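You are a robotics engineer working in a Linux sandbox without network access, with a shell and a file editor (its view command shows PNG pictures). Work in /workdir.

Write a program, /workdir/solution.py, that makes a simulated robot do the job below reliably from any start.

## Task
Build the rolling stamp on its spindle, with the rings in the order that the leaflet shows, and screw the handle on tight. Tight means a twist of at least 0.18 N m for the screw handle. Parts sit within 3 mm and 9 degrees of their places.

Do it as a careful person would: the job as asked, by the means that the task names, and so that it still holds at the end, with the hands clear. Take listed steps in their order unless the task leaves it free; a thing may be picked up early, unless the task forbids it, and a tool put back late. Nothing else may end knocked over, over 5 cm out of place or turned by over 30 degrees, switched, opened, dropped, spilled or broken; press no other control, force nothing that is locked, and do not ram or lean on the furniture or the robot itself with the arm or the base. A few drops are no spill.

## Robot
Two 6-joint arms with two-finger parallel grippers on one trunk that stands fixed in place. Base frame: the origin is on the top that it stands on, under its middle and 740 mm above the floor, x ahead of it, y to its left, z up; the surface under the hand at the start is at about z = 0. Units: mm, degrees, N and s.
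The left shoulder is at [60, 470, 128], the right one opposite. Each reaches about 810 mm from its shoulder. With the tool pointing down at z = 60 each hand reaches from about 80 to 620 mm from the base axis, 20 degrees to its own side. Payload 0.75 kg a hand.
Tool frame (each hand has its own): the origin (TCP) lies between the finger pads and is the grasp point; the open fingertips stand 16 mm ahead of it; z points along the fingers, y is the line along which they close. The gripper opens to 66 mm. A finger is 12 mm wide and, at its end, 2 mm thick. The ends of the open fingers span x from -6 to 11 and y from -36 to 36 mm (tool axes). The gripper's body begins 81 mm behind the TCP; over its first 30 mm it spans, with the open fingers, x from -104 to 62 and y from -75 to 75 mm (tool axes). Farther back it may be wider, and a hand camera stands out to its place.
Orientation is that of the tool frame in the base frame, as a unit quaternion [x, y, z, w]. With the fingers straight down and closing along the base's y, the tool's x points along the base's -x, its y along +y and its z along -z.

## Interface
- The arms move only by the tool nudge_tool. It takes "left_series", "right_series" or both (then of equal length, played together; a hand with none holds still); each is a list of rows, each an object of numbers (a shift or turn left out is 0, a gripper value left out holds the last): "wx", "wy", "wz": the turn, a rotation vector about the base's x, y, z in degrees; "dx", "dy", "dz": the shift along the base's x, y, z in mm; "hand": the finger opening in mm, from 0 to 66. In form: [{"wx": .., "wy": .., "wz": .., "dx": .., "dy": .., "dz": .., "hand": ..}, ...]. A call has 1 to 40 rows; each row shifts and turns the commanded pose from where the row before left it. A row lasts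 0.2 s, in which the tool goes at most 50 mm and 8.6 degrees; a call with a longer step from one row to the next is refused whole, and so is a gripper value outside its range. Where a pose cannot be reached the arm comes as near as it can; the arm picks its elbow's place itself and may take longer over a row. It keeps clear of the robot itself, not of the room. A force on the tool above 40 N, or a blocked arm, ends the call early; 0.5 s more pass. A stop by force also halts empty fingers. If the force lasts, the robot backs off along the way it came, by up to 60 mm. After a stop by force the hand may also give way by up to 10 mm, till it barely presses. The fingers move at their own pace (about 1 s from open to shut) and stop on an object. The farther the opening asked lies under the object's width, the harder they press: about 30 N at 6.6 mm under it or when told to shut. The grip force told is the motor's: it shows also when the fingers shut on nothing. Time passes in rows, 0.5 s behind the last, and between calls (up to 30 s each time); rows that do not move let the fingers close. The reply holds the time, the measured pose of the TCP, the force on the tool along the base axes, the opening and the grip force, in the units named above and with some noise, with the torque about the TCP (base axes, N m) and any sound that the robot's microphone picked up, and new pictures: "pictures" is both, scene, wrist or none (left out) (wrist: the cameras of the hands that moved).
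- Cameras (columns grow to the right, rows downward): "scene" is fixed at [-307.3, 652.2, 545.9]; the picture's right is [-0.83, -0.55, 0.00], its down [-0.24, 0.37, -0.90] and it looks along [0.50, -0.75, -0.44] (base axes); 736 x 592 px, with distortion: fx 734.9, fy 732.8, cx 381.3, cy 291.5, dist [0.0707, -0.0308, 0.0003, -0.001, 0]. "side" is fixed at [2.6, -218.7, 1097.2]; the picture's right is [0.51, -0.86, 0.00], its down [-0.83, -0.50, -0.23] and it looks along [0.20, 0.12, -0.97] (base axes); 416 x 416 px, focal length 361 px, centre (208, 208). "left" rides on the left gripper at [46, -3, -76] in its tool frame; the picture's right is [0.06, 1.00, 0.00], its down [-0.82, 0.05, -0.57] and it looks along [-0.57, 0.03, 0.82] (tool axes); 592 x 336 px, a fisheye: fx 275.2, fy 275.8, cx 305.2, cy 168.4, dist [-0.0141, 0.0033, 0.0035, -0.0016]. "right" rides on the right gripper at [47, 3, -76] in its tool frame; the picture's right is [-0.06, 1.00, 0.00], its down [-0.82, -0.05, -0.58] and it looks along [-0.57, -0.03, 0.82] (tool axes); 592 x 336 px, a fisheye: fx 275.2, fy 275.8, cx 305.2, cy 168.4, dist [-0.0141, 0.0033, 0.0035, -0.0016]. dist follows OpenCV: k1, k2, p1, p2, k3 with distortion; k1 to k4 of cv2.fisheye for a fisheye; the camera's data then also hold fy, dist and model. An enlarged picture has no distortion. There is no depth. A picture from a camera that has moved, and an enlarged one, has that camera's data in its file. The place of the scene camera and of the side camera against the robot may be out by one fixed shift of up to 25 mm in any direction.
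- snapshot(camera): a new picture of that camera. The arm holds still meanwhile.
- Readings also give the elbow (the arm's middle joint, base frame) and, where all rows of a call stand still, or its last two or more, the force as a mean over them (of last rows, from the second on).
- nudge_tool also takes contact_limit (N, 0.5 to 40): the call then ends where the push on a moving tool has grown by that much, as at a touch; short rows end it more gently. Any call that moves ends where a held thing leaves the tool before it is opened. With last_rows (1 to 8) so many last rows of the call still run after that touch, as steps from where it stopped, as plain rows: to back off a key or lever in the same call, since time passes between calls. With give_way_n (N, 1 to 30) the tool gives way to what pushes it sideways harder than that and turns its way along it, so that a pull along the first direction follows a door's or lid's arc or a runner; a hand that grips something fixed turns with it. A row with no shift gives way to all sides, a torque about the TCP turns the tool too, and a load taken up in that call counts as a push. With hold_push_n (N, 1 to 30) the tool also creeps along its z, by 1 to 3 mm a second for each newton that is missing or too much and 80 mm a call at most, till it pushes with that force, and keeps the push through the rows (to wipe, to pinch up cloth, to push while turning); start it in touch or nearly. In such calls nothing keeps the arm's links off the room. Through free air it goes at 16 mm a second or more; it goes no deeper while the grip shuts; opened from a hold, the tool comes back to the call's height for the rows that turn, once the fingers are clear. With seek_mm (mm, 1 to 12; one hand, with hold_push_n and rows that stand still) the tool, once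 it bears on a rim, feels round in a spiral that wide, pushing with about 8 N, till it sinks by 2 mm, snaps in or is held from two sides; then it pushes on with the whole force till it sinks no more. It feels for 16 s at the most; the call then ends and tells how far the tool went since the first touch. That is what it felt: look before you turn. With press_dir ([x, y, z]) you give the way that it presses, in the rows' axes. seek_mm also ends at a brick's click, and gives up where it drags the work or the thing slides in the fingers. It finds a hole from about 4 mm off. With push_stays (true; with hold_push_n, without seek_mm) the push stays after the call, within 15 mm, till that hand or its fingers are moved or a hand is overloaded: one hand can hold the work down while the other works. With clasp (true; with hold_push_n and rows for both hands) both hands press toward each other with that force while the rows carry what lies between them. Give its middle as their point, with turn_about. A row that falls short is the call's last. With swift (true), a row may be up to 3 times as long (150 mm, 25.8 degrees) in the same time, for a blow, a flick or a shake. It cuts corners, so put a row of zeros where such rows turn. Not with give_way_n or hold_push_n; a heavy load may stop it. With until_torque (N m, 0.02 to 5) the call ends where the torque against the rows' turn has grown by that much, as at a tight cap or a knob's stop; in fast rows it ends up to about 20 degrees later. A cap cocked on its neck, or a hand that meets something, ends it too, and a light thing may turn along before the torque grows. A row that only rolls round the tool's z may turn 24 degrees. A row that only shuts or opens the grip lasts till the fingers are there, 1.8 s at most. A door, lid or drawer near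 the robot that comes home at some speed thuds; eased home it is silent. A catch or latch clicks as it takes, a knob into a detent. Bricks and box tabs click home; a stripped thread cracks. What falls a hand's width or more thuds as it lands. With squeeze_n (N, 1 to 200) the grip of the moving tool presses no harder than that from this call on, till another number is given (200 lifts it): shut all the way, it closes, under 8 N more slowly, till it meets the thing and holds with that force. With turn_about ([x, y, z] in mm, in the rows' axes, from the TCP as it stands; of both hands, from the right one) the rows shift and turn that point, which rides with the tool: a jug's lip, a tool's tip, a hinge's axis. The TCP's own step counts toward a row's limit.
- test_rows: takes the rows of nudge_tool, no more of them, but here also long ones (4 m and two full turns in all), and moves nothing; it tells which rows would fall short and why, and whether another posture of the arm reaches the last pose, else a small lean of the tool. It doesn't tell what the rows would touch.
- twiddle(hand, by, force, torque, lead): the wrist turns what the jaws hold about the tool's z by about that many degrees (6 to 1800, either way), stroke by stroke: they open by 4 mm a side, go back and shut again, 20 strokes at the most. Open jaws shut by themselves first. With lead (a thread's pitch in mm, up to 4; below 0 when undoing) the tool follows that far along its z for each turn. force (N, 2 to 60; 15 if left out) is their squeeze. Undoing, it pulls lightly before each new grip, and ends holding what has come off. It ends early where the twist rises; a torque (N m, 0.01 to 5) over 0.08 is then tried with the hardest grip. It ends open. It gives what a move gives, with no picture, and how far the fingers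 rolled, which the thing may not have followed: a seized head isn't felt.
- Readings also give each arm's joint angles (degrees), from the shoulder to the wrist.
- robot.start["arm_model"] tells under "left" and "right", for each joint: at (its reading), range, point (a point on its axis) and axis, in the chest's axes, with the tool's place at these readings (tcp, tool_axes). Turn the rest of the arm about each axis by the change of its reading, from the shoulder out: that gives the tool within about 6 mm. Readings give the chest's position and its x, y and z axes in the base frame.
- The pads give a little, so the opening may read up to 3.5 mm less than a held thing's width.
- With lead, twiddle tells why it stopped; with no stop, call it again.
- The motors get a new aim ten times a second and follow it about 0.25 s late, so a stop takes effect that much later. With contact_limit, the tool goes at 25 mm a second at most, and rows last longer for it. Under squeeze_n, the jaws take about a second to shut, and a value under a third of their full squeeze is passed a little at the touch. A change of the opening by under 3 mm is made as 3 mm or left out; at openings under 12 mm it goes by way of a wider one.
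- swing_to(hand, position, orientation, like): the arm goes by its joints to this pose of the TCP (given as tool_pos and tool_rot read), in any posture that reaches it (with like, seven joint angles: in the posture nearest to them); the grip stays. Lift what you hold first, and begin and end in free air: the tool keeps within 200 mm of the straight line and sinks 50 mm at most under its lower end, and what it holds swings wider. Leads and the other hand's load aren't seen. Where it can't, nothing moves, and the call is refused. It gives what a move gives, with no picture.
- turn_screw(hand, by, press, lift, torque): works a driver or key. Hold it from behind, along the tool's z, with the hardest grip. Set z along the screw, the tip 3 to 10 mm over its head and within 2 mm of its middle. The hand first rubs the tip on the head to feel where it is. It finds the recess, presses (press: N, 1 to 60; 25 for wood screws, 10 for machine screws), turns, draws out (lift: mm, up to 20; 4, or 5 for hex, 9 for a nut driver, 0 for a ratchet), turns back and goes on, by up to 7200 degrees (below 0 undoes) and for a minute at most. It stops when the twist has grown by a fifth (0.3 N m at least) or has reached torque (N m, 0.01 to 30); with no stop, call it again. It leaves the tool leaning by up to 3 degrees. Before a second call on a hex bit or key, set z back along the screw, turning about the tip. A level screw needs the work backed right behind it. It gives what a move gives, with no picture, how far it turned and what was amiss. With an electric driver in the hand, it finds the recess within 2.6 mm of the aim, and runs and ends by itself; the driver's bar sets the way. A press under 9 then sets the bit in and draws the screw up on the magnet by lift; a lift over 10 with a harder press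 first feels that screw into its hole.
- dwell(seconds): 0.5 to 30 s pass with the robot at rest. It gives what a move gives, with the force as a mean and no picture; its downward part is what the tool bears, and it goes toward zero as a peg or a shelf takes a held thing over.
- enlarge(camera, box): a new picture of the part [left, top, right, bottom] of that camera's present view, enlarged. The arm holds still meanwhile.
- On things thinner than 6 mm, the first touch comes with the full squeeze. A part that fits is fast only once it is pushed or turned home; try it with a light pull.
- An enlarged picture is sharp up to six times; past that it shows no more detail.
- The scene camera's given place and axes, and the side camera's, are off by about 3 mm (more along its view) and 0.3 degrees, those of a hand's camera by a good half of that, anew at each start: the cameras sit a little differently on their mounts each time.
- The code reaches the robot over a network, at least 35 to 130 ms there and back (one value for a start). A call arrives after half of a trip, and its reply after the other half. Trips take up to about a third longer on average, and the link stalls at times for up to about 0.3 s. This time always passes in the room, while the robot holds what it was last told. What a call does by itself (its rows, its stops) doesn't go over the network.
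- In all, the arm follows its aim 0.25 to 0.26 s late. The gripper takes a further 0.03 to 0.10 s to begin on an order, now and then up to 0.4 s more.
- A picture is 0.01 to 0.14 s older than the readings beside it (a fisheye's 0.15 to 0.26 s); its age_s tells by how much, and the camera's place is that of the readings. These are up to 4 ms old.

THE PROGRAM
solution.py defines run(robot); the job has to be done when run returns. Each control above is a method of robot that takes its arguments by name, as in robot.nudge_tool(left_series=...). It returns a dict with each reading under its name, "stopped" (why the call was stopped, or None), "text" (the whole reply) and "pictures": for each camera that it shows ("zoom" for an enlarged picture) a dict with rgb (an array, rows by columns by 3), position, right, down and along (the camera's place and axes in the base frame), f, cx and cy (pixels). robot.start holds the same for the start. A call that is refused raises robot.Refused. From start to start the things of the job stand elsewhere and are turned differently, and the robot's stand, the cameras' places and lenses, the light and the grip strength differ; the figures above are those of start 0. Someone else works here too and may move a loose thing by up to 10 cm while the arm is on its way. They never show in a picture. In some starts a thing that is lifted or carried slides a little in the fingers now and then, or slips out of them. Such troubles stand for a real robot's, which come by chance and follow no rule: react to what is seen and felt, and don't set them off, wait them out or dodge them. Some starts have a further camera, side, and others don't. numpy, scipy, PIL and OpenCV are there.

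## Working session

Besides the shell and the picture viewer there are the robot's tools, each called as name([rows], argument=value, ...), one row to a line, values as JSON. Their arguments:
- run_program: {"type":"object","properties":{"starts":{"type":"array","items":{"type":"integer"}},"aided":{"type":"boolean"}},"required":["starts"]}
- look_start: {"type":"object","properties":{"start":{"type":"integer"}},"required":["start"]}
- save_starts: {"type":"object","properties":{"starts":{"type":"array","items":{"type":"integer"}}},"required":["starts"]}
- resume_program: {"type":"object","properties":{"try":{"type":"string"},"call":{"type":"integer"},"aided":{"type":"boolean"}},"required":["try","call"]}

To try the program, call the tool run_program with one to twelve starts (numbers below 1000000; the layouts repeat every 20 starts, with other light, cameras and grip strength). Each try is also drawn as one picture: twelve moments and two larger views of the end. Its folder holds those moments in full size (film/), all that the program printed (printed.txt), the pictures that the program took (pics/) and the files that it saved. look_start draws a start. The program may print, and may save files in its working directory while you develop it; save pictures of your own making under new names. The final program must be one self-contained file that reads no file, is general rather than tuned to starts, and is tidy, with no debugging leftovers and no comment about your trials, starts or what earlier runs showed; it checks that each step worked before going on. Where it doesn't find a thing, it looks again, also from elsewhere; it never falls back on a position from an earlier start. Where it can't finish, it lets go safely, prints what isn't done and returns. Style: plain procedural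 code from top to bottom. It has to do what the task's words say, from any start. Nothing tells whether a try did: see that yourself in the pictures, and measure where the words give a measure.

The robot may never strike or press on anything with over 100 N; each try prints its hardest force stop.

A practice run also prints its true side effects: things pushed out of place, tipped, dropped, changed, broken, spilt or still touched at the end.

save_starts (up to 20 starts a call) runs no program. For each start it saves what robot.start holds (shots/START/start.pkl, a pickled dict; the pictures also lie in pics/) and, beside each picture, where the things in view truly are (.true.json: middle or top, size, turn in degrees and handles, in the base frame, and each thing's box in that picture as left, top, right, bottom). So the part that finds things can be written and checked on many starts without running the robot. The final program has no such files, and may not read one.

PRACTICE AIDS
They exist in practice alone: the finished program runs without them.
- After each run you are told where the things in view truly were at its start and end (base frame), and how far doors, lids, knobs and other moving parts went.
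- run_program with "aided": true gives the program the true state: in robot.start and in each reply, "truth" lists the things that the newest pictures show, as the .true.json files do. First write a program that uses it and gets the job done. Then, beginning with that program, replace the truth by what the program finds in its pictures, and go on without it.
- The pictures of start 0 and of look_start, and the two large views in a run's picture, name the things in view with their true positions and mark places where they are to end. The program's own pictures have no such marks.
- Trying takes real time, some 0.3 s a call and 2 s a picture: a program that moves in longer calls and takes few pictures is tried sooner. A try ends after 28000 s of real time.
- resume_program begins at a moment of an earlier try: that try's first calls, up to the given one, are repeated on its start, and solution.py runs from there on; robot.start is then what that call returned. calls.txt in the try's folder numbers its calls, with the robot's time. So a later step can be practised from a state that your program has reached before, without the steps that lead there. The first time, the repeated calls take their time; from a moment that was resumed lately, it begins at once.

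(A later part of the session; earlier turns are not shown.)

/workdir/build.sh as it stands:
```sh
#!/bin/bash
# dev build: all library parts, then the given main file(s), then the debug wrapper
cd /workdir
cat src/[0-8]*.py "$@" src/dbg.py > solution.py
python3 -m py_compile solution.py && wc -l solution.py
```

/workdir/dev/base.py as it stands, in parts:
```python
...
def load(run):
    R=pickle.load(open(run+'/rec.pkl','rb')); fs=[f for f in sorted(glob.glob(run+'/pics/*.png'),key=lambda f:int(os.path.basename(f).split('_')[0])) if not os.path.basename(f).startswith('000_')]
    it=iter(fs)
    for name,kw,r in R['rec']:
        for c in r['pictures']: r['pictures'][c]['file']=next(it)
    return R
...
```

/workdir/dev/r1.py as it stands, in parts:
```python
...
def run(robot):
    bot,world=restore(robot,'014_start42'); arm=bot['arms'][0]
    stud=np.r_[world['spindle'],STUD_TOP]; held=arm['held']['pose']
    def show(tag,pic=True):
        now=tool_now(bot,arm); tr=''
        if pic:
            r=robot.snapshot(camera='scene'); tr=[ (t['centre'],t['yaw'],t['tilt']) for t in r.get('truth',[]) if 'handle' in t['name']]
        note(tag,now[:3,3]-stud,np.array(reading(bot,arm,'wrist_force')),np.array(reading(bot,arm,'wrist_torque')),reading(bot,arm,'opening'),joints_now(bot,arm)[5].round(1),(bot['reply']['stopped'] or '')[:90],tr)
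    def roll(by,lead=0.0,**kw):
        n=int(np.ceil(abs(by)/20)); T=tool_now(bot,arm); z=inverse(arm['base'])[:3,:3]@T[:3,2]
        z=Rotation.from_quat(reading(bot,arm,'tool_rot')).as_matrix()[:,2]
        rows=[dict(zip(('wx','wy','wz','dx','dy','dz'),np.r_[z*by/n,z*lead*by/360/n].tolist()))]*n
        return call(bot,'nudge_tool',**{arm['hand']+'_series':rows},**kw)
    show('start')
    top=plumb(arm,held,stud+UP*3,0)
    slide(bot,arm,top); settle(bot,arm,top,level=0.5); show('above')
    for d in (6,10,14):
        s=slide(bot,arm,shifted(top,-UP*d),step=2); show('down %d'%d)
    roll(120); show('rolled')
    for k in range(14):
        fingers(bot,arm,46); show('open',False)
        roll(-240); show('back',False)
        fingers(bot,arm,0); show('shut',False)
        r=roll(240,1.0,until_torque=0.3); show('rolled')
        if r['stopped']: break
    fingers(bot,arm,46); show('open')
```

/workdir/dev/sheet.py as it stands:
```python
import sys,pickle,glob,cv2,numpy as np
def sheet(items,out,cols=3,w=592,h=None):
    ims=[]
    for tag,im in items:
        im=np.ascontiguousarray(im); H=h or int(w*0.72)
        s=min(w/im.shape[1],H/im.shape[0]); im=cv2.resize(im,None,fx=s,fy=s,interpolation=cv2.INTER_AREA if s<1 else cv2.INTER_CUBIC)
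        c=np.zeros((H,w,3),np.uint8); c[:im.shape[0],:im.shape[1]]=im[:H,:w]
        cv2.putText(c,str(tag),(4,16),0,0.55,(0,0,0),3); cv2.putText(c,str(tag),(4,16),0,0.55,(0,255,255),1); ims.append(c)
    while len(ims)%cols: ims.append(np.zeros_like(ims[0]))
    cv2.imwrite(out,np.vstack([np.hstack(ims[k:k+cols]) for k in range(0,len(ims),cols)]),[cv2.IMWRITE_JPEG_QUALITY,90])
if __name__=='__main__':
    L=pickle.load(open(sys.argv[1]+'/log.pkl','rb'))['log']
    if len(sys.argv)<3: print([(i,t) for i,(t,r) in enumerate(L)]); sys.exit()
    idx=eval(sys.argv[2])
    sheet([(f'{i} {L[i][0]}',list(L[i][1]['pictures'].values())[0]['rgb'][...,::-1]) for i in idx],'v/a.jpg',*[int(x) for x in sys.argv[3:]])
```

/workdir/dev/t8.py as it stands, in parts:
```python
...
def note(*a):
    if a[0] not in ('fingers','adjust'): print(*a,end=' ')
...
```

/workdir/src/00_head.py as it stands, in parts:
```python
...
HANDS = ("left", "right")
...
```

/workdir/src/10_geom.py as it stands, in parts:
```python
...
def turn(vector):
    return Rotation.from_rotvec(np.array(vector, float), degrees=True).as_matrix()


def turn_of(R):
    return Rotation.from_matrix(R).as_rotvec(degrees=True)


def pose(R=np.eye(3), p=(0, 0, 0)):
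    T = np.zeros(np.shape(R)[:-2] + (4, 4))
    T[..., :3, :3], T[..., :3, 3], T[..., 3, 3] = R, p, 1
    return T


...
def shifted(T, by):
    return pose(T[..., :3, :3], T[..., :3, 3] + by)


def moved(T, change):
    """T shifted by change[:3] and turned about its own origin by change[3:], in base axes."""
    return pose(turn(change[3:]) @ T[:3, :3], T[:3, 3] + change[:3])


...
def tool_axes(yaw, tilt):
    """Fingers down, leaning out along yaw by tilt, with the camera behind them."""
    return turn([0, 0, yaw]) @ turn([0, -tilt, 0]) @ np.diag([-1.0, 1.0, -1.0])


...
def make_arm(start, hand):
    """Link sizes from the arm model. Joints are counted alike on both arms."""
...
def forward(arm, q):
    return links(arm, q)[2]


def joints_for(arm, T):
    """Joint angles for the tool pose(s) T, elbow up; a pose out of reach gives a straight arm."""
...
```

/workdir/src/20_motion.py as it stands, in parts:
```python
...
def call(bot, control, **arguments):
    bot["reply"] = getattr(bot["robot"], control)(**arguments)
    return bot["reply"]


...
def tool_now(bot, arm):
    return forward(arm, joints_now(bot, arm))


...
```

```bash
cd /workdir && cut -c1-260 $(ls -d runs/* | tail -1)/log.txt
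```

```text
   1    0.0 start [ 2.79 -4.26 31.6 ] [  5.9 -14.9   7.4] [ 0.28  0.22 -0.03] 24.7 0.2 stopped in row 2 (left hand): the force on the tool changed by as much as was asked; the c [([227.0, 18.0, 248.0], 140.0, 2)]
  12  192.7    settled 10 [-0.21  0.38 -0.67]
  13  192.7 above [ 0.3  -1.89 34.6 ] [-2.5  8.4 -3.1] [ 0.06 -0.06  0.  ] 24.7 0.0  [([224.0, 20.0, 251.0], 140.0, 2)]
  15  194.2 down 6 [-0.16 -3.76 32.02] [  6.6 -14.6  16.8] [ 0.39 -0.02  0.01] 24.7 0.2  [([224.0, 18.0, 248.0], 140.0, 1)]
  17  195.9 down 10 [ 0.15 -1.22 31.94] [  5.3 -15.5  20.5] [ 0.37  0.22 -0.02] 24.7 0.2  [([225.0, 21.0, 248.0], 140.0, 1)]
  19  197.9 down 14 [ 0.87 -0.99 31.91] [-4.1  8.3 14.1] [-0.22 -0.17  0.01] 24.7 -0.1  [([225.0, 21.0, 248.0], 140.0, 0)]
  21  199.9 rolled [-4.17 -2.7  31.18] [-1.5 -6.2 29. ] [ 0.47 -0.02  0.1 ] 25.0 118.7  [([223.0, 17.0, 248.0], 20.0, 7)]
  22  202.6 SOUND ['heard: thud']
  22  202.6 open [-5.76 -2.81 31.51] [ 2.3 -5.7  3.6] [0.29 0.06 0.05] 45.8 119.1  
  23  205.6 back [ 1.14 -3.45  3.17] [ 3.6 -8.6  6.6] [ 0.34  0.05 -0.01] 45.8 -118.9  
  24  206.9 shut [-2.44 -3.88  4.09] [-1.6 -1.   1. ] [ 0.11  0.11 -0.04] 0.0 -119.5  
  26  209.9 rolled [-3.1   1.24 10.01] [-1.7  0.4 16.5] [0.48 0.29 0.07] 0.0 119.3  [([85.0, -14.0, 23.0], 81.0, 87)]
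  27  211.4 open [ 3.76  2.69 10.42] [-1.8 12.1  5.9] [ 0.25  0.05 -0.01] 44.9 120.1  
  28  214.4 back [ 0.28 -2.36  5.34] [-4.2  8.3 -3.2] [ 0.14  0.01 -0.04] 46.6 -118.9  
  29  215.8 shut [ 0.28 -2.56  5.52] [-6.1 13.2 -7.2] [-0.14 -0.15  0.05] 0.0 -119.6  
  31  218.8 rolled [ 1.95 -3.5   4.63] [ 3.7 -6.4  5.5] [0.31 0.19 0.01] 0.0 119.5  [([87.0, -27.0, 22.0], 64.0, 87)]
  32  220.3 open [ 4.5  -0.29  5.31] [ 2.2  4.8 10.2] [-0.29  0.04 -0.03] 43.9 120.1  
  33  223.3 back [-17.87 -13.68   4.64] [ -3.8 -26.5  17. ] [ 0.23 -0.22 -0.49] 45.4 -117.7  
  34  224.7 shut [ -3.56 -10.11   2.19] [  4.2 -26.2  12.6] [ 0.32 -0.01 -0.14] 0.0 -118.9  
  36  227.7 rolled [ 3.01 -2.05  3.41] [-0.4  2.1  0.1] [0.08 0.   0.03] 0.0 119.9  [([86.0, -20.0, 22.0], 75.0, 87)]
  37  229.2 open [5.94 2.86 5.74] [-2.2 17.4  0.7] [-0.27  0.   -0.06] 44.4 120.3  
  38  232.2 back [-16.45 -11.79   6.3 ] [ -4.6 -21.3  14.6] [ 0.26 -0.17 -0.37] 45.8 -117.7  
  39  233.6 shut [ 1.08 -3.81  4.59] [-5.6 12.3 -5.9] [-0.36 -0.08 -0.03] 0.0 -119.5  
  41  236.8 rolled [ 2.81 -2.95  2.92] [-2.7  5.7 -1.1] [0.   0.03 0.  ] 0.0 119.8  [([86.0, -20.0, 22.0], 76.0, 87)]
  42  238.2 open [6.79 2.52 7.37] [-3.5 19.1  1.1] [-0.32 -0.02 -0.03] 43.4 120.1  
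  43  241.3 back [-14.89 -12.29   1.74] [ -6.9 -11.2   4.4] [-0.24 -0.15 -0.33] 45.6 -118.3  
  44  242.7 shut [-3.09 -7.46  0.42] [-6.7 10.2 -7.7] [-0.36 -0.05 -0.09] 0.0 -119.6  
  46  245.7 rolled [ 2.44 -2.11  3.01] [ 2.3 -2.1  3.7] [0.25 0.02 0.01] 0.0 119.0  [([87.0, -19.0, 22.0], 79.0, 87)]
  47  247.2 open [ 6.9   3.55 10.22] [-1.6 14.3  5.9] [-0.09  0.04  0.07] 44.4 119.5  
  48  250.2 back [-12.97 -13.14   1.82] [-18.1  19.3 -12.2] [-1.57 -0.47 -0.03] 45.1 -119.1  
  49  251.6 shut [-2.85 -9.94 -0.83] [-3.1 -1.7 -1.4] [-0.17 -0.1  -0.17] 0.0 -120.3  
  51  254.6 rolled [ 7.83 -1.63  0.95] [ 5.8 -6.5 12.2] [-0.15 -0.08  0.04] 0.0 118.3  [([86.0, -20.0, 22.0], 79.0, 87)]
  52  256.1 open [9.39 0.67 4.48] [-5.9 29.1 -8.6] [-1.57 -0.57  0.05] 43.9 119.2  
  53  259.1 back [-15.46 -11.12  -3.65] [ -1.2 -25.2  13.2] [ 0.19 -0.24 -0.47] 45.8 -118.6  
  54  260.5 shut [ 0.   -4.99 -0.78] [ -8.9  21.8 -11.1] [-1.13 -0.44  0.11] 0.0 -120.4  
  56  263.5 rolled [ 1.21 -4.14 -4.53] [-0.1 -0.6 -0.1] [-0.24 -0.13  0.08] 0.0 118.7  [([89.0, -25.0, 22.0], 74.0, 87)]
  57  265.0 open [ 6.73 -0.63  0.13] [ 6.8 -5.1 12.8] [-1.08 -0.36  0.16] 44.2 119.2  
  58  267.4 back [-0.31 -3.06 -4.66] [  4.4 -10.1   6.7] [ 0.27  0.17 -0.08] 46.3 -40.1  
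  59  268.8 shut [-0.1  -3.16 -4.07] [-7.9 17.4 -8.6] [-0.57 -0.26  0.07] 0.0 -40.2  
  61  270.6 rolled [-1.08 -1.32 -9.86] [-5.  10.7 -6.3] [-0.42 -0.2   0.07] 0.0 75.2  [([91.0, -35.0, 22.0], 61.0, 87)]
  62  272.2 open [-2.77 -2.95 -7.17] [ -9.5  20.4 -12.1] [-1.   -0.35  0.03] 45.6 75.5  
  63  273.6 back [-16.21  -7.41 -13.34] [ -2.5 -23.4   5.7] [ 0.49 -0.14 -0.58] 44.4 17.6  
  64  275.0 shut [ -1.04  -1.26 -13.83] [  4.9 -13.8   4.1] [-0.31 -0.09 -0.03] 0.0 16.0  
  66  276.8 rolled [ -2.84   1.66 -20.25] [ 2.3 -6.9  0.1] [-0.12  0.01  0.02] 0.0 115.0  [([96.0, -28.0, 18.0], 101.0, 96)]
  67  278.3 open [ -2.27   1.01 -14.7 ] [-3.3  7.8 -6.4] [-0.83 -0.39  0.08] 46.3 115.1  
  68  279.7 back [-13.23  -2.41 -22.  ] [  0.7 -21.3   1. ] [ 0.48  0.16 -0.56] 47.0 54.0  
  69  281.1 shut [ -3.84   2.76 -20.84] [ 1.3 -5.9 -0.1] [-0.28 -0.05 -0.04] 0.0 51.7  
  71  282.4 rolled [ -4.34   4.78 -23.04] [-2.   1.8 -5.2] [-0.32 -0.19  0.03] 0.0 110.9  [([96.0, -28.0, 18.0], 101.0, 96)]
  72  283.9 open [ -4.25   4.57 -23.14] [  8.7 -18.4   6.1] [ 0.28  0.16 -0.06] 45.6 110.9  
  73  285.3 back [-13.9    1.04 -27.3 ] [  2.3 -24.4   0.4] [ 0.2   0.13 -0.53] 46.3 53.9  
  74  286.7 shut [ -5.73   7.18 -25.89] [-3.2  7.6 -6.8] [-0.31 -0.15 -0.02] 0.0 51.9  
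  76  287.9 rolled [ -4.84   8.62 -27.93] [  6.4 -18.1   3.7] [-0.03 -0.03  0.02] 0.0 102.9  [([96.0, -28.0, 18.0], 101.0, 96)]
  77  289.4 open [ -5.33   9.64 -29.31] [-1.   2.4 -6.6] [-0.35 -0.11  0.01] 46.3 103.0  
  78  290.7 back [-10.06   7.1  -30.95] [  6.6 -29.1   6.8] [ 0.29  0.04 -0.35] 46.8 64.8  
  79  292.1 shut [ -6.94  10.29 -28.06] [-2.9  7.1 -6.8] [-0.35 -0.1   0.03] 0.0 63.8  
  81  293.2 rolled [ -6.43  11.55 -29.83] [  8.4 -21.6   5.2] [ 0.19 -0.01 -0.01] 0.0 118.7  [([96.0, -28.0, 18.0], 101.0, 96)]
  82  294.7 open [ -6.72  11.66 -29.56] [ 1.2 -4.7 -1.3] [-0.09  0.02  0.02] 46.3 119.0  
  83  295.9 back [-11.46  11.53 -31.45] [  7.4 -29.4   9. ] [ 0.36 -0.01 -0.35] 46.6 68.9  
  84  297.3 shut [ -7.6   13.36 -30.1 ] [  4.3 -13.    0.9] [-0.33 -0.03 -0.03] 0.0 68.0  
  86  299.1 rolled [ -7.37  16.85 -25.83] [  4.2 -12.2   5.7] [-0.04  0.03  0.01] 0.0 143.0  [([96.0, -28.0, 18.0], 101.0, 96)]
  87  300.6 open [ -7.86  17.16 -27.02] [-3.1  7.9 -4.1] [-0.31  0.   -0.02] 46.1 143.0  
  88  301.9 back [ -7.56  17.94 -27.2 ] [ 2.  -4.3  0.8] [-0.09 -0.01 -0.01] 46.1 99.7  
  89  303.2 shut [ -8.36  18.14 -27.09] [-1.7  4.5 -3. ] [-0.25 -0.03  0.  ] 0.0 99.5  
  91  304.6 rolled [-10.32  19.29 -32.58] [  6.8 -18.6   6.4] [0.11 0.01 0.  ] 0.0 170.8  [([96.0, -28.0, 18.0], 101.0, 96)]
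  93  306.1 open [-10.03  19.6  -32.38] [ 1.2 -3.4 -1. ] [-0.18 -0.01  0.08] 46.3 171.0  [([96.0, -28.0, 18.0], 101.0, 96)]
```

```bash
cd /workdir && python3 - <<'E'
s=open('dev/r1.py').read()
head=s[:s.index("    show('start')")]
open('dev/rhead.py','w').write(head)
open('dev/r2.py','w').write(head+'''    show('start')
    z0=tool_now(bot,arm)[2,3]
    for k in range(3):
        r=call(bot,'nudge_tool',left_series=[{'dx':0.0}]*3,hold_push_n=8,seek_mm=6)
        note([l for l in r['text'].split('\\n') if not l.startswith(('left_','right_','chest','clock'))]); show('seek')
        if tool_now(bot,arm)[2,3]<z0-4: break
    else: return
    roll(120); show('rolled')
''')
E
./build.sh dev/r2.py
```

```text
1552 solution.py
```

resume_program(try="014_start42", call=102, aided=true)

```text
start 42: the program ran to its end; ended at 203 s after 5 calls; force stops 0; side effects: stamp handle is still touched; picture: runs/016_start42/film.png
truly, at the start (base frame, mm): red stamp ring middle [235.0, 255.0, 16.0], turned -90.0 degrees; white spacer middle [155.0, -120.0, 13.0], turned 90.0 degrees; blue stamp ring middle [155.0, 160.0, 16.0], turned -73.0 degrees; white spacer middle [257.0, -246.0, 13.0], turned -93.0 degrees; yellow stamp ring middle [356.0, 296.0, 16.0], turned 140.0 degrees; white spacer middle [235.0, -120.0, 13.0], turned 90.0 degrees; green stamp ring middle [235.0, 160.0, 16.0], turned -39.0 degrees; white spacer middle [-44.0, -166.0, 4.0], turned -103.0 degrees; orange stamp ring middle [155.0, 255.0, 16.0], turned -22.0 degrees; white spacer middle [391.0, -19.0, 13.0], turned 168.0 degrees; purple stamp ring middle [358.0, 149.0, 16.0], turned -125.0 degrees; screw handle middle [377.0, -257.0, 27.0], turned 35.0 degrees; stamp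 spindle middle [225.0, 20.0, 114.0], turned -90.0 degrees; rolling stamp work board middle [265.0, 20.0, 25.0], turned -90.0 degrees; rolling stamp leaflet middle [540.0, 20.0, 133.0], turned -90.0 degrees
truly, at the end (base frame, mm): red stamp ring middle [235.0, 255.0, 16.0], turned -90.0 degrees; white spacer middle [155.0, -120.0, 13.0], turned 90.0 degrees; blue stamp ring middle [155.0, 160.0, 16.0], turned -73.0 degrees; white spacer middle [257.0, -246.0, 13.0], turned -93.0 degrees; yellow stamp ring middle [356.0, 296.0, 16.0], turned 140.0 degrees; white spacer middle [235.0, -120.0, 13.0], turned 90.0 degrees; green stamp ring middle [235.0, 160.0, 16.0], turned -39.0 degrees; white spacer middle [-44.0, -166.0, 4.0], turned -103.0 degrees; orange stamp ring middle [155.0, 255.0, 16.0], turned -22.0 degrees; white spacer middle [391.0, -19.0, 13.0], turned 168.0 degrees; purple stamp ring middle [358.0, 149.0, 16.0], turned -125.0 degrees; screw handle middle [223.0, 14.0, 241.0], turned 20.0 degrees; stamp spindle middle [224.0, 17.0, 114.0], turned -90.0 degrees; rolling stamp work board middle [265.0, 20.0, 25.0], turned -90.0 degrees; rolling stamp leaflet middle [540.0, 20.0, 133.0], turned -90.0 degrees
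```

```bash
cd /workdir && cut -c1-400 $(ls -d runs/* | tail -1)/log.txt
```

```text
   1    0.0 start [ 2.79 -4.26 31.6 ] [  5.9 -14.9   7.4] [ 0.28  0.22 -0.03] 24.7 0.2 stopped in row 2 (left hand): the force on the tool changed by as much as was asked; the c [([227.0, 18.0, 248.0], 140.0, 2)]
   2  201.2 ["left joints allow a turn about the tool's z of: [170.0, -170.0]", 'the left tool went since the first touch: [-0.7, -4.1, -1.3]']
   3  201.2 seek [ 1.65 -8.13 24.41] [ 6.6 -8.7 19.7] [-0.25 -0.25 -0.06] 24.7 -0.6  [([226.0, 14.0, 242.0], 141.0, 2)]
   5  203.1 rolled [-5.66 -4.87 23.92] [ 2.3 -5.7 23.8] [1.17 0.35 0.02] 25.2 117.7  [([223.0, 14.0, 241.0], 20.0, 2)]
```

```bash
cd /workdir && cat > dev/t16.py <<'E'
exec(open('/workdir/dev/base.py').read())
def meas(r,h): return pose(Rotation.from_quat(r[h+'_tool_rot']).as_matrix(),r[h+'_tool_pos'])
def jac(arm,q):
    T=forward(arm,q); J=[]
    for j in range(6):
        U=forward(arm,q+0.01*np.eye(6)[j]); J.append(np.r_[(U[:3,3]-T[:3,3])/1000,np.radians(turn_of(U[:3,:3]@T[:3,:3].T))]/np.radians(0.01))
    return np.array(J)
def data(run,h):
    R=pickle.load(open(run+'/rec.pkl','rb')); arm=make_arm(R['start'],h); A=meas(R['start'],h); out=[]
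    for i,(n,kw,r) in enumerate(R['rec']):
        if n!='nudge_tool' or h+'_series' not in kw: continue
        if r['stopped']: break
        for row in kw[h+'_series']:
            A=moved(A,np.array([row.get(k,0) for k in ('dx','dy','dz','wx','wy','wz')]))
        q=joints_for(arm,meas(r,h)); e=joints_for(arm,A)-q
        out.append(np.r_[i,q,e,jac(arm,q)@np.r_[r[h+'_wrist_force'],r[h+'_wrist_torque']]])
    return np.array(out)
if __name__=='__main__':
  for run in sys.argv[1:]:
    for h in HANDS:
        D=data('runs/'+run,h); print(run,h,len(D))
        for j in range(6):
            e,t=D[:,7+j],D[:,13+j]; c=np.polyfit(t,e,1); res=e-np.polyval(c,t)
            print('  j',j,'e range',np.percentile(e,[5,25,50,75,95]),'tau range',np.percentile(t,[5,95]),'fit',c,'res %.2f'%res.std())
E
python3 dev/t16.py 013_start42 012_start46 011_start20 011_start23
```

```text
013_start42 left 183
  j 0 e range [-0.86 -0.65 -0.52 -0.35  0.29] tau range [-0.67  0.74] fit [-0.01 -0.45] res 0.35
  j 1 e range [-1.96 -1.38 -0.19  0.39  0.89] tau range [-2.05  2.14] fit [-0.35 -0.47] res 0.90
  j 2 e range [-0.95 -0.12  0.22  0.69  1.39] tau range [-4.03  3.81] fit [-0.13  0.18] res 0.63
  j 3 e range [-0.69  0.14  0.81  1.19  1.71] tau range [-0.38  0.28] fit [0.28 0.65] res 0.76
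  j 4 e range [-2.41 -1.02 -0.5  -0.18  0.26] tau range [-2.57  2.21] fit [-0.06 -0.73] res 0.80
  j 5 e range [-1.91 -1.3  -0.93 -0.21  0.59] tau range [-0.06  0.07] fit [-0.79 -0.77] res 0.78
013_start42 right 106
  j 0 e range [-0.51 -0.04  0.37  0.52  0.8 ] tau range [-0.63  0.81] fit [-0.13  0.26] res 0.42
  j 1 e range [-1.95 -0.99 -0.07  0.76  1.29] tau range [-2.36  2.17] fit [-0.35 -0.16] res 0.90
  j 2 e range [-1.4  -0.53 -0.15  0.23  1.53] tau range [-4.2   4.24] fit [-0.11 -0.16] res 0.79
  j 3 e range [-1.83 -1.39 -1.12  0.36  0.78] tau range [-0.36  0.29] fit [-1.18 -0.77] res 0.87
  j 4 e range [-2.29 -1.29 -0.73 -0.35  0.42] tau range [-2.78  2.87] fit [ 0.04 -0.83] res 0.84
  j 5 e range [-0.68 -0.19  0.87  1.23  1.74] tau range [-0.04  0.06] fit [0.37 0.65] res 0.81
012_start46 left 22
  j 0 e range [-1.29 -0.56 -0.39 -0.27  0.08] tau range [-0.94  1.5 ] fit [ 0.1  -0.47] res 0.37
  j 1 e range [-1.95 -1.13 -0.5   0.38  0.77] tau range [-0.56  1.95] fit [ 0.42 -0.76] res 0.92
  j 2 e range [-1.63 -0.55  0.19  0.87  1.36] tau range [-4.1   4.56] fit [-0.19  0.04] res 0.69
  j 3 e range [-0.47  0.63  0.89  1.3   2.8 ] tau range [-0.51  0.44] fit [-0.26  1.02] res 1.01
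  j 4 e range [-2.07 -0.97 -0.28  0.12  0.5 ] tau range [-2.55  3.57] fit [ 0.21 -0.5 ] res 0.72
  j 5 e range [-3.01 -1.34 -0.57 -0.07  0.3 ] tau range [-0.04  0.06] fit [-1.81 -0.91] res 1.17
012_start46 right 22
  j 0 e range [-0.15  0.11  0.41  0.73  1.27] tau range [-0.66  1.55] fit [-0.04  0.5 ] res 0.45
  j 1 e range [-1.84 -1.16 -0.52  0.57  1.32] tau range [-1.88  1.91] fit [-0.11 -0.39] res 1.14
  j 2 e range [-1.27 -0.24  0.88  1.4   2.31] tau range [-4.16  4.42] fit [-0.14  0.53] res 1.04
  j 3 e range [-1.31 -1.11 -0.72  0.28  0.88] tau range [-0.47  0.58] fit [-1.19 -0.59] res 1.01
  j 4 e range [-2.94 -1.69 -1.04  0.01  0.3 ] tau range [-2.97  3.39] fit [ 0.12 -1.07] res 1.06
  j 5 e range [-0.51  0.14  0.34  0.57  1.35] tau range [-0.06  0.04] fit [-10.42   0.49] res 0.96
011_start20 left 12
  j 0 e range [-0.68 -0.37 -0.34 -0.13  0.18] tau range [-0.86  0.98] fit [-0.04 -0.28] res 0.30
  j 1 e range [-2.31 -1.54 -1.22  0.24  0.65] tau range [-0.59  1.66] fit [ 0.89 -1.32] res 0.85
  j 2 e range [-1.03 -0.34  0.45  0.84  1.3 ] tau range [-4.43  4.32] fit [-0.18  0.17] res 0.51
  j 3 e range [-0.65 -0.02  0.75  0.9   1.05] tau range [-0.49  0.47] fit [-1.24  0.33] res 0.49
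  j 4 e range [-1.73 -1.01 -0.49  0.17  0.46] tau range [-2.98  3.18] fit [ 0.2  -0.42] res 0.60
  j 5 e range [-0.65 -0.43 -0.21  0.04  0.2 ] tau range [-0.01  0.05] fit [-1.92 -0.19] res 0.30
011_start20 right 12
  j 0 e range [0.16 0.27 0.39 0.81 1.  ] tau range [-0.76  0.88] fit [0.22 0.5 ] res 0.29
  j 1 e range [-2.64 -1.47 -1.39 -0.22  0.89] tau range [-0.53  1.17] fit [ 0.64 -1.14] res 1.16
  j 2 e range [-0.55  0.95  1.48  1.83  2.33] tau range [-4.23  3.3 ] fit [-0.21  1.03] res 0.72
  j 3 e range [-1.21 -1.02 -0.84 -0.12  0.24] tau range [-0.29  0.53] fit [-1.22 -0.49] res 0.43
  j 4 e range [-2.83 -2.03 -1.34 -0.95  0.04] tau range [-2.96  2.39] fit [ 0.24 -1.26] res 0.76
  j 5 e range [-0.47 -0.18  0.19  0.55  1.1 ] tau range [-0.02  0.03] fit [-6.54  0.25] res 0.52
011_start23 left 12
  j 0 e range [-0.7  -0.44 -0.27 -0.22  0.04] tau range [-1.15  1.01] fit [ 0.01 -0.32] res 0.24
  j 1 e range [-2.4  -1.64 -1.25 -0.15  0.45] tau range [-0.52  1.81] fit [ 0.61 -1.35] res 0.88
  j 2 e range [-0.38  0.45  0.91  1.09  1.54] tau range [-4.1  4.4] fit [-0.15  0.66] res 0.39
  j 3 e range [-0.4  -0.01  0.75  0.96  1.06] tau range [-0.41  0.39] fit [-1.2   0.43] res 0.45
  j 4 e range [-1.88 -1.35 -0.64 -0.24  0.04] tau range [-2.93  3.08] fit [ 0.16 -0.74] res 0.59
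  j 5 e range [-0.56 -0.42 -0.18  0.04  0.47] tau range [-0.06  0.04] fit [-3.72 -0.14] res 0.35
011_start23 right 12
  j 0 e range [-0.31 -0.19  0.02  0.09  0.39] tau range [-0.9   0.76] fit [-0.15 -0.02] res 0.21
  j 1 e range [-1.97 -1.41 -0.98 -0.24  0.45] tau range [-0.27  1.57] fit [ 0.68 -1.2 ] res 0.74
  j 2 e range [-0.76 -0.08  0.17  0.5   0.62] tau range [-3.93  3.83] fit [-0.09  0.12] res 0.38
  j 3 e range [-0.75 -0.66 -0.06  0.31  0.92] tau range [-0.46  0.44] fit [-1.07 -0.01] res 0.50
  j 4 e range [-0.76 -0.48 -0.12  0.14  0.35] tau range [-2.8   2.73] fit [-0.   -0.16] res 0.38
  j 5 e range [-0.39 -0.15  0.01  0.09  0.25] tau range [-0.05  0.05] fit [ 0.12 -0.04] res 0.21
```

```bash
cd /workdir && cat > dev/t17.py <<'E'
exec(open('/workdir/dev/t16.py').read().split("if __name__")[0])
D=data('runs/013_start42','left')
for k in list(range(0,62)):
    print(int(D[k,0])+1,D[k,1:7].round(1),'  dq',(D[k,1:7]-D[k-1,1:7]).round(1),'  e',D[k,7:13])
E
python3 dev/t17.py | cut -c1-200
```

```text
1 [-11.3  -9.3  86.6  -0.3 103.6   0.5]   dq [ 0.3  0.3  1.5  1.3  0.5 -1.3]   e [-0.49 -1.19  1.03  0.62 -0.65 -0.29]
3 [-24.8 -12.9  97.4  18.8 111.5  54.9]   dq [-13.5  -3.6  10.8  19.2   7.9  54.5]   e [-1.26 -1.66  1.39  1.05 -0.7  -0.81]
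5 [-15.4 -21.3 107.3  -4.6 113.8 -16.8]   dq [  9.4  -8.4   9.9 -23.5   2.4 -71.7]   e [-0.59 -0.68  0.95  0.23 -0.32 -0.72]
7 [-34.8  13.8  62.4 -22.7 115.5 -67.7]   dq [-19.4  35.1 -44.8 -18.1   1.7 -50.9]   e [ 0.08  0.34 -0.49 -0.69  0.72  0.22]
9 [-77.4  19.   50.3   5.6 109.6 -75. ]   dq [-42.7   5.3 -12.1  28.3  -5.9  -7.3]   e [ 0.08  0.59 -1.17 -0.51  0.16 -0.15]
11 [-82.2  27.6  42.2 -21.  116.7 -75.7]   dq [ -4.7   8.6  -8.1 -26.6   7.1  -0.7]   e [ 0.25 -0.07  0.56 -0.7  -0.05  0.37]
13 [-105.9   -9.5   98.     7.7  115.9   21.2]   dq [-23.7 -37.1  55.8  28.8  -0.8  96.8]   e [-0.54 -0.98  0.74  0.99 -0.68 -0.23]
15 [-115.2   -9.4   93.7   22.5  106.1   69. ]   dq [-9.3  0.1 -4.4 14.8 -9.8 47.9]   e [-0.78 -1.71  1.01  1.22 -1.82 -0.72]
17 [-75.3  -0.8  91.  -21.4  69.5  47.4]   dq [ 39.9   8.7  -2.6 -43.9 -36.5 -21.6]   e [-0.65 -1.75  0.83  0.92 -1.4  -0.55]
19 [-61.2  21.4  55.6  13.8 117.5  44.5]   dq [ 14.2  22.2 -35.4  35.3  48.   -2.9]   e [-0.27 -0.03  0.31  1.29 -0.49 -0.3 ]
21 [-23.4  19.   63.1 -25.6  99.   87. ]   dq [ 37.7  -2.4   7.5 -39.4 -18.5  42.4]   e [-0.56 -3.4   2.77  0.77 -2.77  0.32]
23 [-13.5  -9.6  85.7   2.  105.1  -0.1]   dq [ 10.  -28.6  22.6  27.6   6.1 -87.1]   e [-0.84 -1.27  0.6   0.9   0.16 -0.97]
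45 [-60.3  10.6  82.2  13.   53.8 -24.1]   dq [-46.8  20.2  -3.5  11.  -51.3 -24. ]   e [-0.6   0.71 -1.    0.86 -0.17 -1.25]
47 [-11.2  -9.1  86.2  -2.8 102.7   1.2]   dq [ 49.  -19.8   4.1 -15.8  48.9  25.4]   e [-0.63 -1.47  0.79  0.67 -0.15 -0.46]
51 [-11.3  -9.3  86.3  -2.8 102.7   1.2]   dq [-0.  -0.2  0.1 -0.   0.1 -0. ]   e [-0.61 -1.31  0.69  0.67 -0.2  -0.45]
52 [ -70.1    3.8  123.3   25.3   73.1 -133.7]   dq [ -58.8   13.1   37.    28.1  -29.6 -134.9]   e [ 0.43  0.7   0.22 -0.44 -1.21  0.18]
55 [ -70.1    3.8  123.4   25.3   73.1 -133.7]   dq [-0.   0.   0.1 -0.  -0.1 -0.1]   e [ 0.46  0.69  0.16 -0.44 -1.16  0.23]
56 [ -68.8    5.4  126.1   25.5   66.7 -135.3]   dq [ 1.3  1.5  2.7  0.2 -6.4 -1.5]   e [ 0.6   1.1   0.1  -0.52 -1.45  0.11]
57 [ -68.9    5.8  126.2   25.4   66.5 -135.5]   dq [-0.1  0.4  0.  -0.1 -0.2 -0.3]   e [ 0.3   0.94 -0.15 -0.49 -1.45  0.25]
58 [ -69.2    5.9  126.1   25.6   66.2 -135.8]   dq [-0.3  0.1 -0.   0.2 -0.3 -0.3]   e [ 0.29  0.88 -0.47 -0.7  -1.17  0.55]
59 [ -69.3    7.6  127.2   25.8   63.9 -136.7]   dq [-0.1  1.7  1.   0.2 -2.3 -0.9]   e [ 0.56  1.24 -0.2  -0.49 -1.26  0.33]
60 [ -69.3    7.8  127.2   26.2   63.5 -137.1]   dq [-0.   0.3  0.1  0.4 -0.4 -0.4]   e [ 0.86  1.29 -0.74 -0.71 -1.06  0.48]
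61 [ -69.3    7.9  127.1   26.1   63.5 -137. ]   dq [ 0.1  0.1 -0.1 -0.1  0.   0.1]   e [ 0.78  1.2  -0.59 -0.58 -1.06  0.42]
62 [ -69.3    2.6  124.    24.2   71.9 -132.8]   dq [ 0.  -5.4 -3.1 -1.8  8.3  4.2]   e [ 0.68 -0.9  -0.79 -0.89 -0.62  0.88]
63 [-69.    4.8  80.1  -3.1  65.9   0.5]   dq [  0.3   2.2 -43.9 -27.4  -6.  133.3]   e [-0.7   0.24 -0.69  1.19 -0.22 -1.13]
65 [-69.9   3.4  88.8  -0.5  57.9  -1.7]   dq [-0.9 -1.4  8.7  2.7 -8.  -2.1]   e [-0.71 -1.66  0.16  1.28 -0.31 -1.41]
66 [-69.8   3.4  88.8  -0.9  57.9  -1.6]   dq [ 0.1  0.  -0.  -0.5 -0.   0.1]   e [-0.77 -1.99  0.27  1.26 -0.62 -1.52]
67 [-69.9   2.8  89.2  -0.8  57.2  -1.6]   dq [-0.  -0.6  0.4  0.1 -0.8 -0. ]   e [-0.78 -1.72 -0.03  1.14 -0.18 -1.56]
68 [-70.    2.8  91.   -1.   54.9  -2. ]   dq [-0.1 -0.   1.9 -0.2 -2.3 -0.4]   e [-0.69 -1.16  0.28  1.25 -0.14 -1.35]
69 [-70.    2.7  91.4  -0.7  54.6  -2.2]   dq [-0.1 -0.1  0.4  0.3 -0.3 -0.2]   e [-0.39 -0.55  0.06  0.97  0.15 -0.84]
70 [-69.9   7.  107.8  -0.9  33.   -1.7]   dq [  0.2   4.3  16.4  -0.3 -21.6   0.4]   e [-0.35  1.22  0.01  1.79  0.01 -2.  ]
71 [-69.9   7.  107.8  -0.8  32.9  -1.7]   dq [-0.   0.  -0.   0.1 -0.1 -0. ]   e [-0.34  1.2   0.03  1.69  0.12 -1.98]
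72 [-70.5  -4.7 113.5  -0.1  40.6  -2.9]   dq [ -0.6 -11.7   5.7   0.8   7.7  -1.2]   e [-0.51 -0.84 -0.04  0.83 -0.05 -0.82]
74 [-70.5  -4.7 113.6  -0.1  40.6  -3. ]   dq [-0.  -0.1  0.1  0.  -0.  -0. ]   e [-0.48 -0.76 -0.15  0.81 -0.02 -0.78]
75 [-78.3  33.1  77.3 -12.9  39.2  20.1]   dq [ -7.8  37.8 -36.3 -12.9  -1.4  23.1]   e [-0.52  0.36  0.11  1.31 -0.59 -1.66]
78 [-78.3  33.1  77.4 -12.4  39.1  19.4]   dq [-0.   0.1  0.1  0.5 -0.1 -0.7]   e [-0.48  0.3  -0.    0.84 -0.49 -0.94]
79 [-78.4  34.2  79.6 -12.3  36.1  19.9]   dq [-0.1  1.1  2.2  0.2 -3.   0.5]   e [-0.69  0.73 -0.7   2.03 -0.28 -2.29]
80 [-78.4  34.6  79.5 -12.2  36.   19.7]   dq [-0.   0.3 -0.1  0.1 -0.1 -0.1]   e [-0.78  0.67 -1.41  2.24  0.2  -2.64]
81 [-78.7  34.8  78.4 -11.2  36.5  18.3]   dq [-0.3  0.2 -1.   0.9  0.5 -1.4]   e [-0.63  0.55 -1.1   1.54  0.09 -1.66]
82 [-78.8  35.8  80.2 -12.5  33.6  19.5]   dq [-0.2  1.   1.8 -1.2 -2.9  1.2]   e [-0.22  0.68 -0.63  1.25 -0.03 -1.29]
83 [-78.3  35.9  80.2 -12.9  33.9  20.2]   dq [ 0.5  0.1 -0.  -0.4  0.3  0.7]   e [-0.43  0.75 -1.29  1.99  0.21 -1.92]
84 [-78.5  36.1  79.7 -11.8  34.2  19.4]   dq [-0.2  0.2 -0.5  1.1  0.3 -0.8]   e [-0.56  0.69 -1.44  1.46  0.04 -1.55]
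85 [-78.6  36.1  79.6 -12.4  33.9  19.5]   dq [-0.   0.1 -0.  -0.6 -0.3  0.1]   e [-0.58  0.65 -1.41  1.58 -0.02 -1.43]
86 [-78.6  36.1  79.7 -12.7  33.6  20.1]   dq [-0.   0.   0.  -0.3 -0.3  0.6]   e [-0.56  0.64 -1.44  1.91  0.27 -2.01]
87 [-78.6  33.5  77.2 -10.3  40.8  17.6]   dq [-0.  -2.6 -2.5  2.4  7.1 -2.5]   e [-0.36 -1.48 -2.11  1.47  0.64 -1.79]
88 [-69.2   3.4  78.4  -1.7  65.8   0.9]   dq [  9.4 -30.1   1.2   8.6  25.  -16.7]   e [-0.54  0.69  0.32  1.37 -0.74 -1.45]
90 [-70.1   3.5  88.6  -1.6  58.1  -0. ]   dq [-0.8  0.1 10.2  0.1 -7.7 -0.9]   e [-0.51 -0.71 -0.07  0.7  -0.58 -1.01]
91 [-69.6   3.4  88.7  -2.3  57.9   0.5]   dq [ 0.4 -0.1  0.1 -0.6 -0.1  0.5]   e [-0.46 -1.24 -0.23  1.   -0.58 -1.03]
92 [-69.5   3.3  89.   -2.1  57.5   0.6]   dq [ 0.1 -0.2  0.2  0.2 -0.5  0.1]   e [-0.53 -1.26 -0.94  1.2  -0.17 -1.1 ]
93 [-69.5   3.2  88.2  -2.   58.    0.7]   dq [ 0.  -0.  -0.7  0.   0.5  0.1]   e [-0.57 -1.31 -0.84  1.26 -0.19 -1.2 ]
94 [-69.5   3.2  88.2  -2.   57.9   0.8]   dq [-0.  -0.  -0.   0.1 -0.   0.1]   e [-0.65 -1.38 -0.28  1.3  -0.46 -1.5 ]
95 [-69.5   3.2  88.4  -1.6  57.8   0.1]   dq [-0.  -0.   0.1  0.4 -0.2 -0.7]   e [-0.67 -1.45  0.15  0.99 -0.47 -0.98]
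96 [-69.5   3.1  88.7  -1.7  57.5   0.4]   dq [-0.1 -0.   0.3 -0.1 -0.3  0.2]   e [-0.64 -1.49 -0.04  0.65 -0.   -0.8 ]
97 [-69.6   3.1  88.7  -2.2  57.5   0.6]   dq [-0.1 -0.   0.1 -0.5 -0.   0.2]   e [-0.55 -1.48 -0.43  0.77  0.48 -0.9 ]
98 [-69.6   3.1  88.2  -2.2  58.6   0.6]   dq [ 0.  -0.  -0.5  0.   1.1  0. ]   e [-0.43 -1.48 -0.35  1.1  -0.21 -0.9 ]
99 [-69.5   3.1  88.4  -1.9  57.9   0.8]   dq [ 0.1 -0.   0.2  0.3 -0.7  0.2]   e [-0.48 -1.5   0.05  1.18 -0.23 -1.09]
100 [-69.6   3.   90.8  -1.5  55.7   0.2]   dq [-0.1 -0.1  2.4  0.4 -2.2 -0.6]   e [-0.53 -1.04  0.23  0.75 -0.58 -1.16]
101 [-69.6   3.   90.8  -1.8  55.4   0.3]   dq [-0.   0.   0.1 -0.2 -0.4  0.1]   e [-0.49 -0.49  0.24  0.53 -0.45 -0.85]
102 [-69.6   7.1 106.5  -2.4  34.8   0.9]   dq [ -0.1   4.1  15.6  -0.6 -20.6   0.7]   e [-0.58  1.03  0.2   1.37 -0.41 -1.68]
103 [-69.6   7.1 106.6  -2.4  34.7   1. ]   dq [ 0.1 -0.   0.1 -0.  -0.1  0.1]   e [-0.63  1.07  0.1   1.42 -0.36 -1.76]
104 [-69.5  -4.1 111.6  -2.3  42.4   0.8]   dq [  0.1 -11.2   5.    0.1   7.6  -0.2]   e [-0.72 -1.29  0.4   1.39 -0.38 -1.6 ]
106 [-12.2  -9.5  85.3  -1.6 102.5   1.3]   dq [ 57.3  -5.4 -26.3   0.7  60.1   0.6]   e [-0.14 -1.72  0.68  0.5  -0.3  -0.2 ]
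```

```bash
cd /workdir && cat > dev/t17.py <<'E'
exec(open('/workdir/dev/t16.py').read().split("if __name__")[0])
def data2(run,h):
    R=pickle.load(open(run+'/rec.pkl','rb')); arm=make_arm(R['start'],h); A0=A=meas(R['start'],h); Q=[];As=[];S=[]; q0=joints_for(arm,A)
    for i,(n,kw,r) in enumerate(R['rec']):
        if n!='nudge_tool' or h+'_series' not in kw: continue
        if r['stopped']: break
        path=[A]
        for row in kw[h+'_series']:
            A=moved(A,np.array([row.get(k,0) for k in ('dx','dy','dz','wx','wy','wz')])); path.append(A)
        p=joints_for(arm,np.array(path)); q=joints_for(arm,meas(r,h))
        up=p[-1]-p.min(0); dn=p.max(0)-p[-1]
        s=np.where((dn<0.02)&(q-q0>0.3),1,np.where((up<0.02)&(q-q0<-0.3),-1,0))
        Q.append(q);As.append(A);S.append(s); q0=q
    return arm,A0,np.array(Q),np.array(As),np.array(S)
for run in sys.argv[1:]:
    for h in HANDS:
        arm,A0,Q,A,S=data2('runs/'+run,h)
        def E(x): return joints_for(arm,shifted(A@pose(turn(x[3:6])),x[:3]))-Q
        def res(x): return np.r_[((E(x)-x[6:12]*S-x[12:18])[S!=0]),x[12:18]*[3,0.1,0.1,3,0.3,3]]
        x=least_squares(res,np.zeros(18),loss='soft_l1',f_scale=0.2).x; r=(E(x)-x[6:12]*S-x[12:18])
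        C=shifted(A0@pose(turn(x[3:6])),x[:3])
        print(run,h,len(Q),'dp',x[:3],'start cmd',C[:3,3],'rot',turn_of(C[:3,:3]@tool_axes(0,0).T),'meas rot',turn_of(A0[:3,:3]@tool_axes(0,0).T),'\n    play',x[6:12],'bias',x[12:18],'res',np.array([r[S[:,j]!=0,j].std() for j in range(6)]))
E
python3 dev/t17.py 013_start42 014_start42 012_start46 012_start42 011_start20 011_start23 011_start27 2>&1 | grep -v Warn; python3 - <<'E'
import pickle
for k in range(20):
    s=pickle.load(open(f'/workdir/shots/{k}/start.pkl','rb')); print(s['left_tool_rot'],s['right_tool_rot'],end='; ')
E
```

```text
013_start42 left 183 dp [0.74 0.47 4.91] start cmd [300.84 189.37 291.51] rot [-0.29 -0.21  0.09] meas rot [0.34 0.46 0.11] 
    play [0.07 1.02 0.37 0.12 0.22 0.13] bias [-0.04 -0.89 -0.11 -0.06 -0.39 -0.  ] res [0.21 0.39 0.43 0.26 0.32 0.28]
013_start42 right 106 dp [-1.21 -1.87  7.07] start cmd [ 270.49 -103.77  292.17] rot [ 0.39 -0.16  0.16] meas rot [-0.57  0.46  0.11] 
    play [0.09 0.75 0.37 0.1  0.17 0.08] bias [ 0.   -0.81 -0.4   0.03 -0.18  0.  ] res [0.18 0.47 0.37 0.21 0.27 0.25]
014_start42 left 36 dp [0.17 0.86 6.  ] start cmd [300.27 189.76 292.6 ] rot [-0.41 -0.34  0.04] meas rot [0.34 0.46 0.11] 
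    play [0.12 0.68 0.43 0.25 0.29 0.19] bias [ 0.   -0.88 -0.33 -0.04 -0.03 -0.  ] res [0.17 0.45 0.47 0.19 0.32 0.15]
014_start42 right 31 dp [-1.76 -2.07  7.67] start cmd [ 269.94 -103.97  292.77] rot [ 0.38 -0.25 -0.06] meas rot [-0.57  0.46  0.11] 
    play [0.12 0.7  0.42 0.17 0.26 0.19] bias [-0.01 -0.89 -0.28  0.07 -0.08  0.  ] res [0.14 0.43 0.37 0.15 0.19 0.19]
012_start46 left 22 dp [-1.44  1.37  5.49] start cmd [295.26 195.37 333.39] rot [-0.22 -0.46 -0.02] meas rot [0.46 0.34 0.  ] 
    play [0.16 0.65 0.44 0.21 0.23 0.19] bias [-0.05 -1.02 -0.17  0.04 -0.15  0.  ] res [0.13 0.29 0.26 0.26 0.27 0.3 ]
012_start46 right 22 dp [-1.37 -2.06  8.25] start cmd [278.43 -79.76 293.65] rot [ 0.5  -0.31  0.23] meas rot [-0.57  0.46  0.11] 
    play [0.15 0.71 0.52 0.2  0.21 0.25] bias [ 0.07 -0.93 -0.19 -0.04 -0.17  0.  ] res [0.12 0.33 0.23 0.17 0.2  0.21]
012_start42 left 23 dp [-0.56  1.48  6.93] start cmd [299.54 190.38 293.53] rot [-0.46 -0.24  0.03] meas rot [0.34 0.46 0.11] 
    play [0.15 0.74 0.51 0.15 0.44 0.24] bias [ 0.02 -0.78 -0.49 -0.04  0.1  -0.  ] res [0.2  0.48 0.51 0.26 0.36 0.3 ]
012_start42 right 22 dp [-1.8  -1.53  8.09] start cmd [ 269.9  -103.43  293.19] rot [ 0.51 -0.22 -0.  ] meas rot [-0.57  0.46  0.11] 
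    play [0.1  0.64 0.45 0.25 0.32 0.16] bias [ 0.02 -0.87 -0.3   0.02 -0.06 -0.  ] res [0.09 0.37 0.32 0.18 0.16 0.18]
011_start20 left 12 dp [-1.26  1.13  3.84] start cmd [273.94 224.93 328.14] rot [-0.19 -0.44 -0.03] meas rot [0.46 0.34 0.  ] 
    play [0.15 0.8  0.46 0.18 0.29 0.11] bias [ 0.   -0.99 -0.05 -0.01 -0.24  0.  ] res [0.1  0.23 0.13 0.13 0.14 0.1 ]
011_start20 right 12 dp [-0.91 -2.35  8.06] start cmd [278.89 -80.25 293.26] rot [ 0.43 -0.22  0.01] meas rot [-0.57  0.34  0.11] 
    play [0.22 0.7  0.4  0.2  0.05 0.16] bias [-0.02 -0.96 -0.01  0.01 -0.17 -0.  ] res [0.09 0.39 0.23 0.09 0.21 0.09]
011_start23 left 12 dp [-1.    0.97  5.96] start cmd [293.7  197.27 292.56] rot [-0.35 -0.23 -0.09] meas rot [ 0.34  0.46 -0.11] 
    play [0.17 0.72 0.4  0.16 0.13 0.14] bias [-0.01 -0.94 -0.31  0.01 -0.03 -0.  ] res [0.08 0.31 0.18 0.11 0.17 0.13]
011_start23 right 12 dp [-0.84  0.14  3.57] start cmd [ 299.56 -469.76  329.87] rot [-0.14 -0.48  0.2 ] meas rot [-0.11  0.34  0.23] 
    play [0.11 0.78 0.48 0.21 0.22 0.19] bias [ 0.01 -0.86 -0.41  0.03  0.03 -0.  ] res [0.07 0.26 0.1  0.19 0.14 0.1 ]
011_start27 left 12 dp [-1.24  1.47  6.58] start cmd [301.66 185.97 327.78] rot [-0.28 -0.39  0.04] meas rot [0.46 0.34 0.  ] 
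    play [0.18 0.75 0.5  0.17 0.27 0.19] bias [-0.01 -0.87 -0.4   0.04 -0.06  0.  ] res [0.08 0.34 0.31 0.14 0.18 0.13]
011_start27 right 12 dp [-0.71 -1.12  8.39] start cmd [278.69 -78.52 293.59] rot [ 0.62 -0.18  0.27] meas rot [-0.57  0.46  0.23] 
    play [0.13 0.71 0.39 0.28 0.23 0.22] bias [ 0.03 -0.83 -0.21  0.02 -0.11  0.  ] res [0.14 0.29 0.18 0.09 0.09 0.15]
[0.0, 1.0, 0.004, -0.003] [0.0, 1.0, 0.0, -0.004]; [0.0, 1.0, 0.006, -0.003] [-0.001, 1.0, -0.004, -0.004]; [0.0, 1.0, 0.004, -0.003] [-0.001, 1.0, -0.006, -0.004]; [0.0, 1.0, 0.003, -0.004] [-0.001, 1.0, -0.005, -0.003]; [0.001, 1.0, 0.005, -0.004] [-0.001, 1.0, -0.004, -0.003]; [0.0, 1.0, 0.003, -0.003] [-0.002, 1.0, -0.001, -0.004]; [0.0, 1.0, 0.004, -0.003] [-0.001, 1.0, -0.005, -0.003]; [0.0, 1.0, 0.005, -0.004] [-0.001, 1.0, 0.001, -0.003]; [0.001, 1.0, 0.005, -0.003] [0.001, 1.0, -0.003, -0.003]; [0.0, 1.0, 0.005, -0.003] [-0.003, 1.0, -0.004, -0.003]; [0.0, 1.0, 0.004, -0.002] [-0.001, 1.0, -0.006, -0.003]; [0.0, 1.0, 0.005, -0.003] [0.0, 1.0, -0.005, -0.002]; [0.001, 1.0, 0.005, -0.003] [-0.002, 1.0, -0.004, -0.004]; [0.0, 1.0, 0.004, -0.004] [-0.001, 1.0, -0.004, -0.003]; [0.0, 1.0, 0.003, -0.003] [-0.002, 1.0, 0.001, -0.003]; [0.0, 1.0, 0.004, -0.004] [-0.001, 1.0, -0.004, -0.003]; [0.001, 1.0, 0.004, -0.003] [-0.001, 1.0, -0.006, -0.003]; [0.001, 1.0, 0.006, -0.003] [-0.001, 1.0, -0.004, -0.004]; [0.0, 1.0, 0.004, -0.003] [0.0, 1.0, -0.005, -0.003]; [0.0, 1.0, 0.005, -0.004] [-0.001, 1.0, -0.004, -0.004]; 
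```

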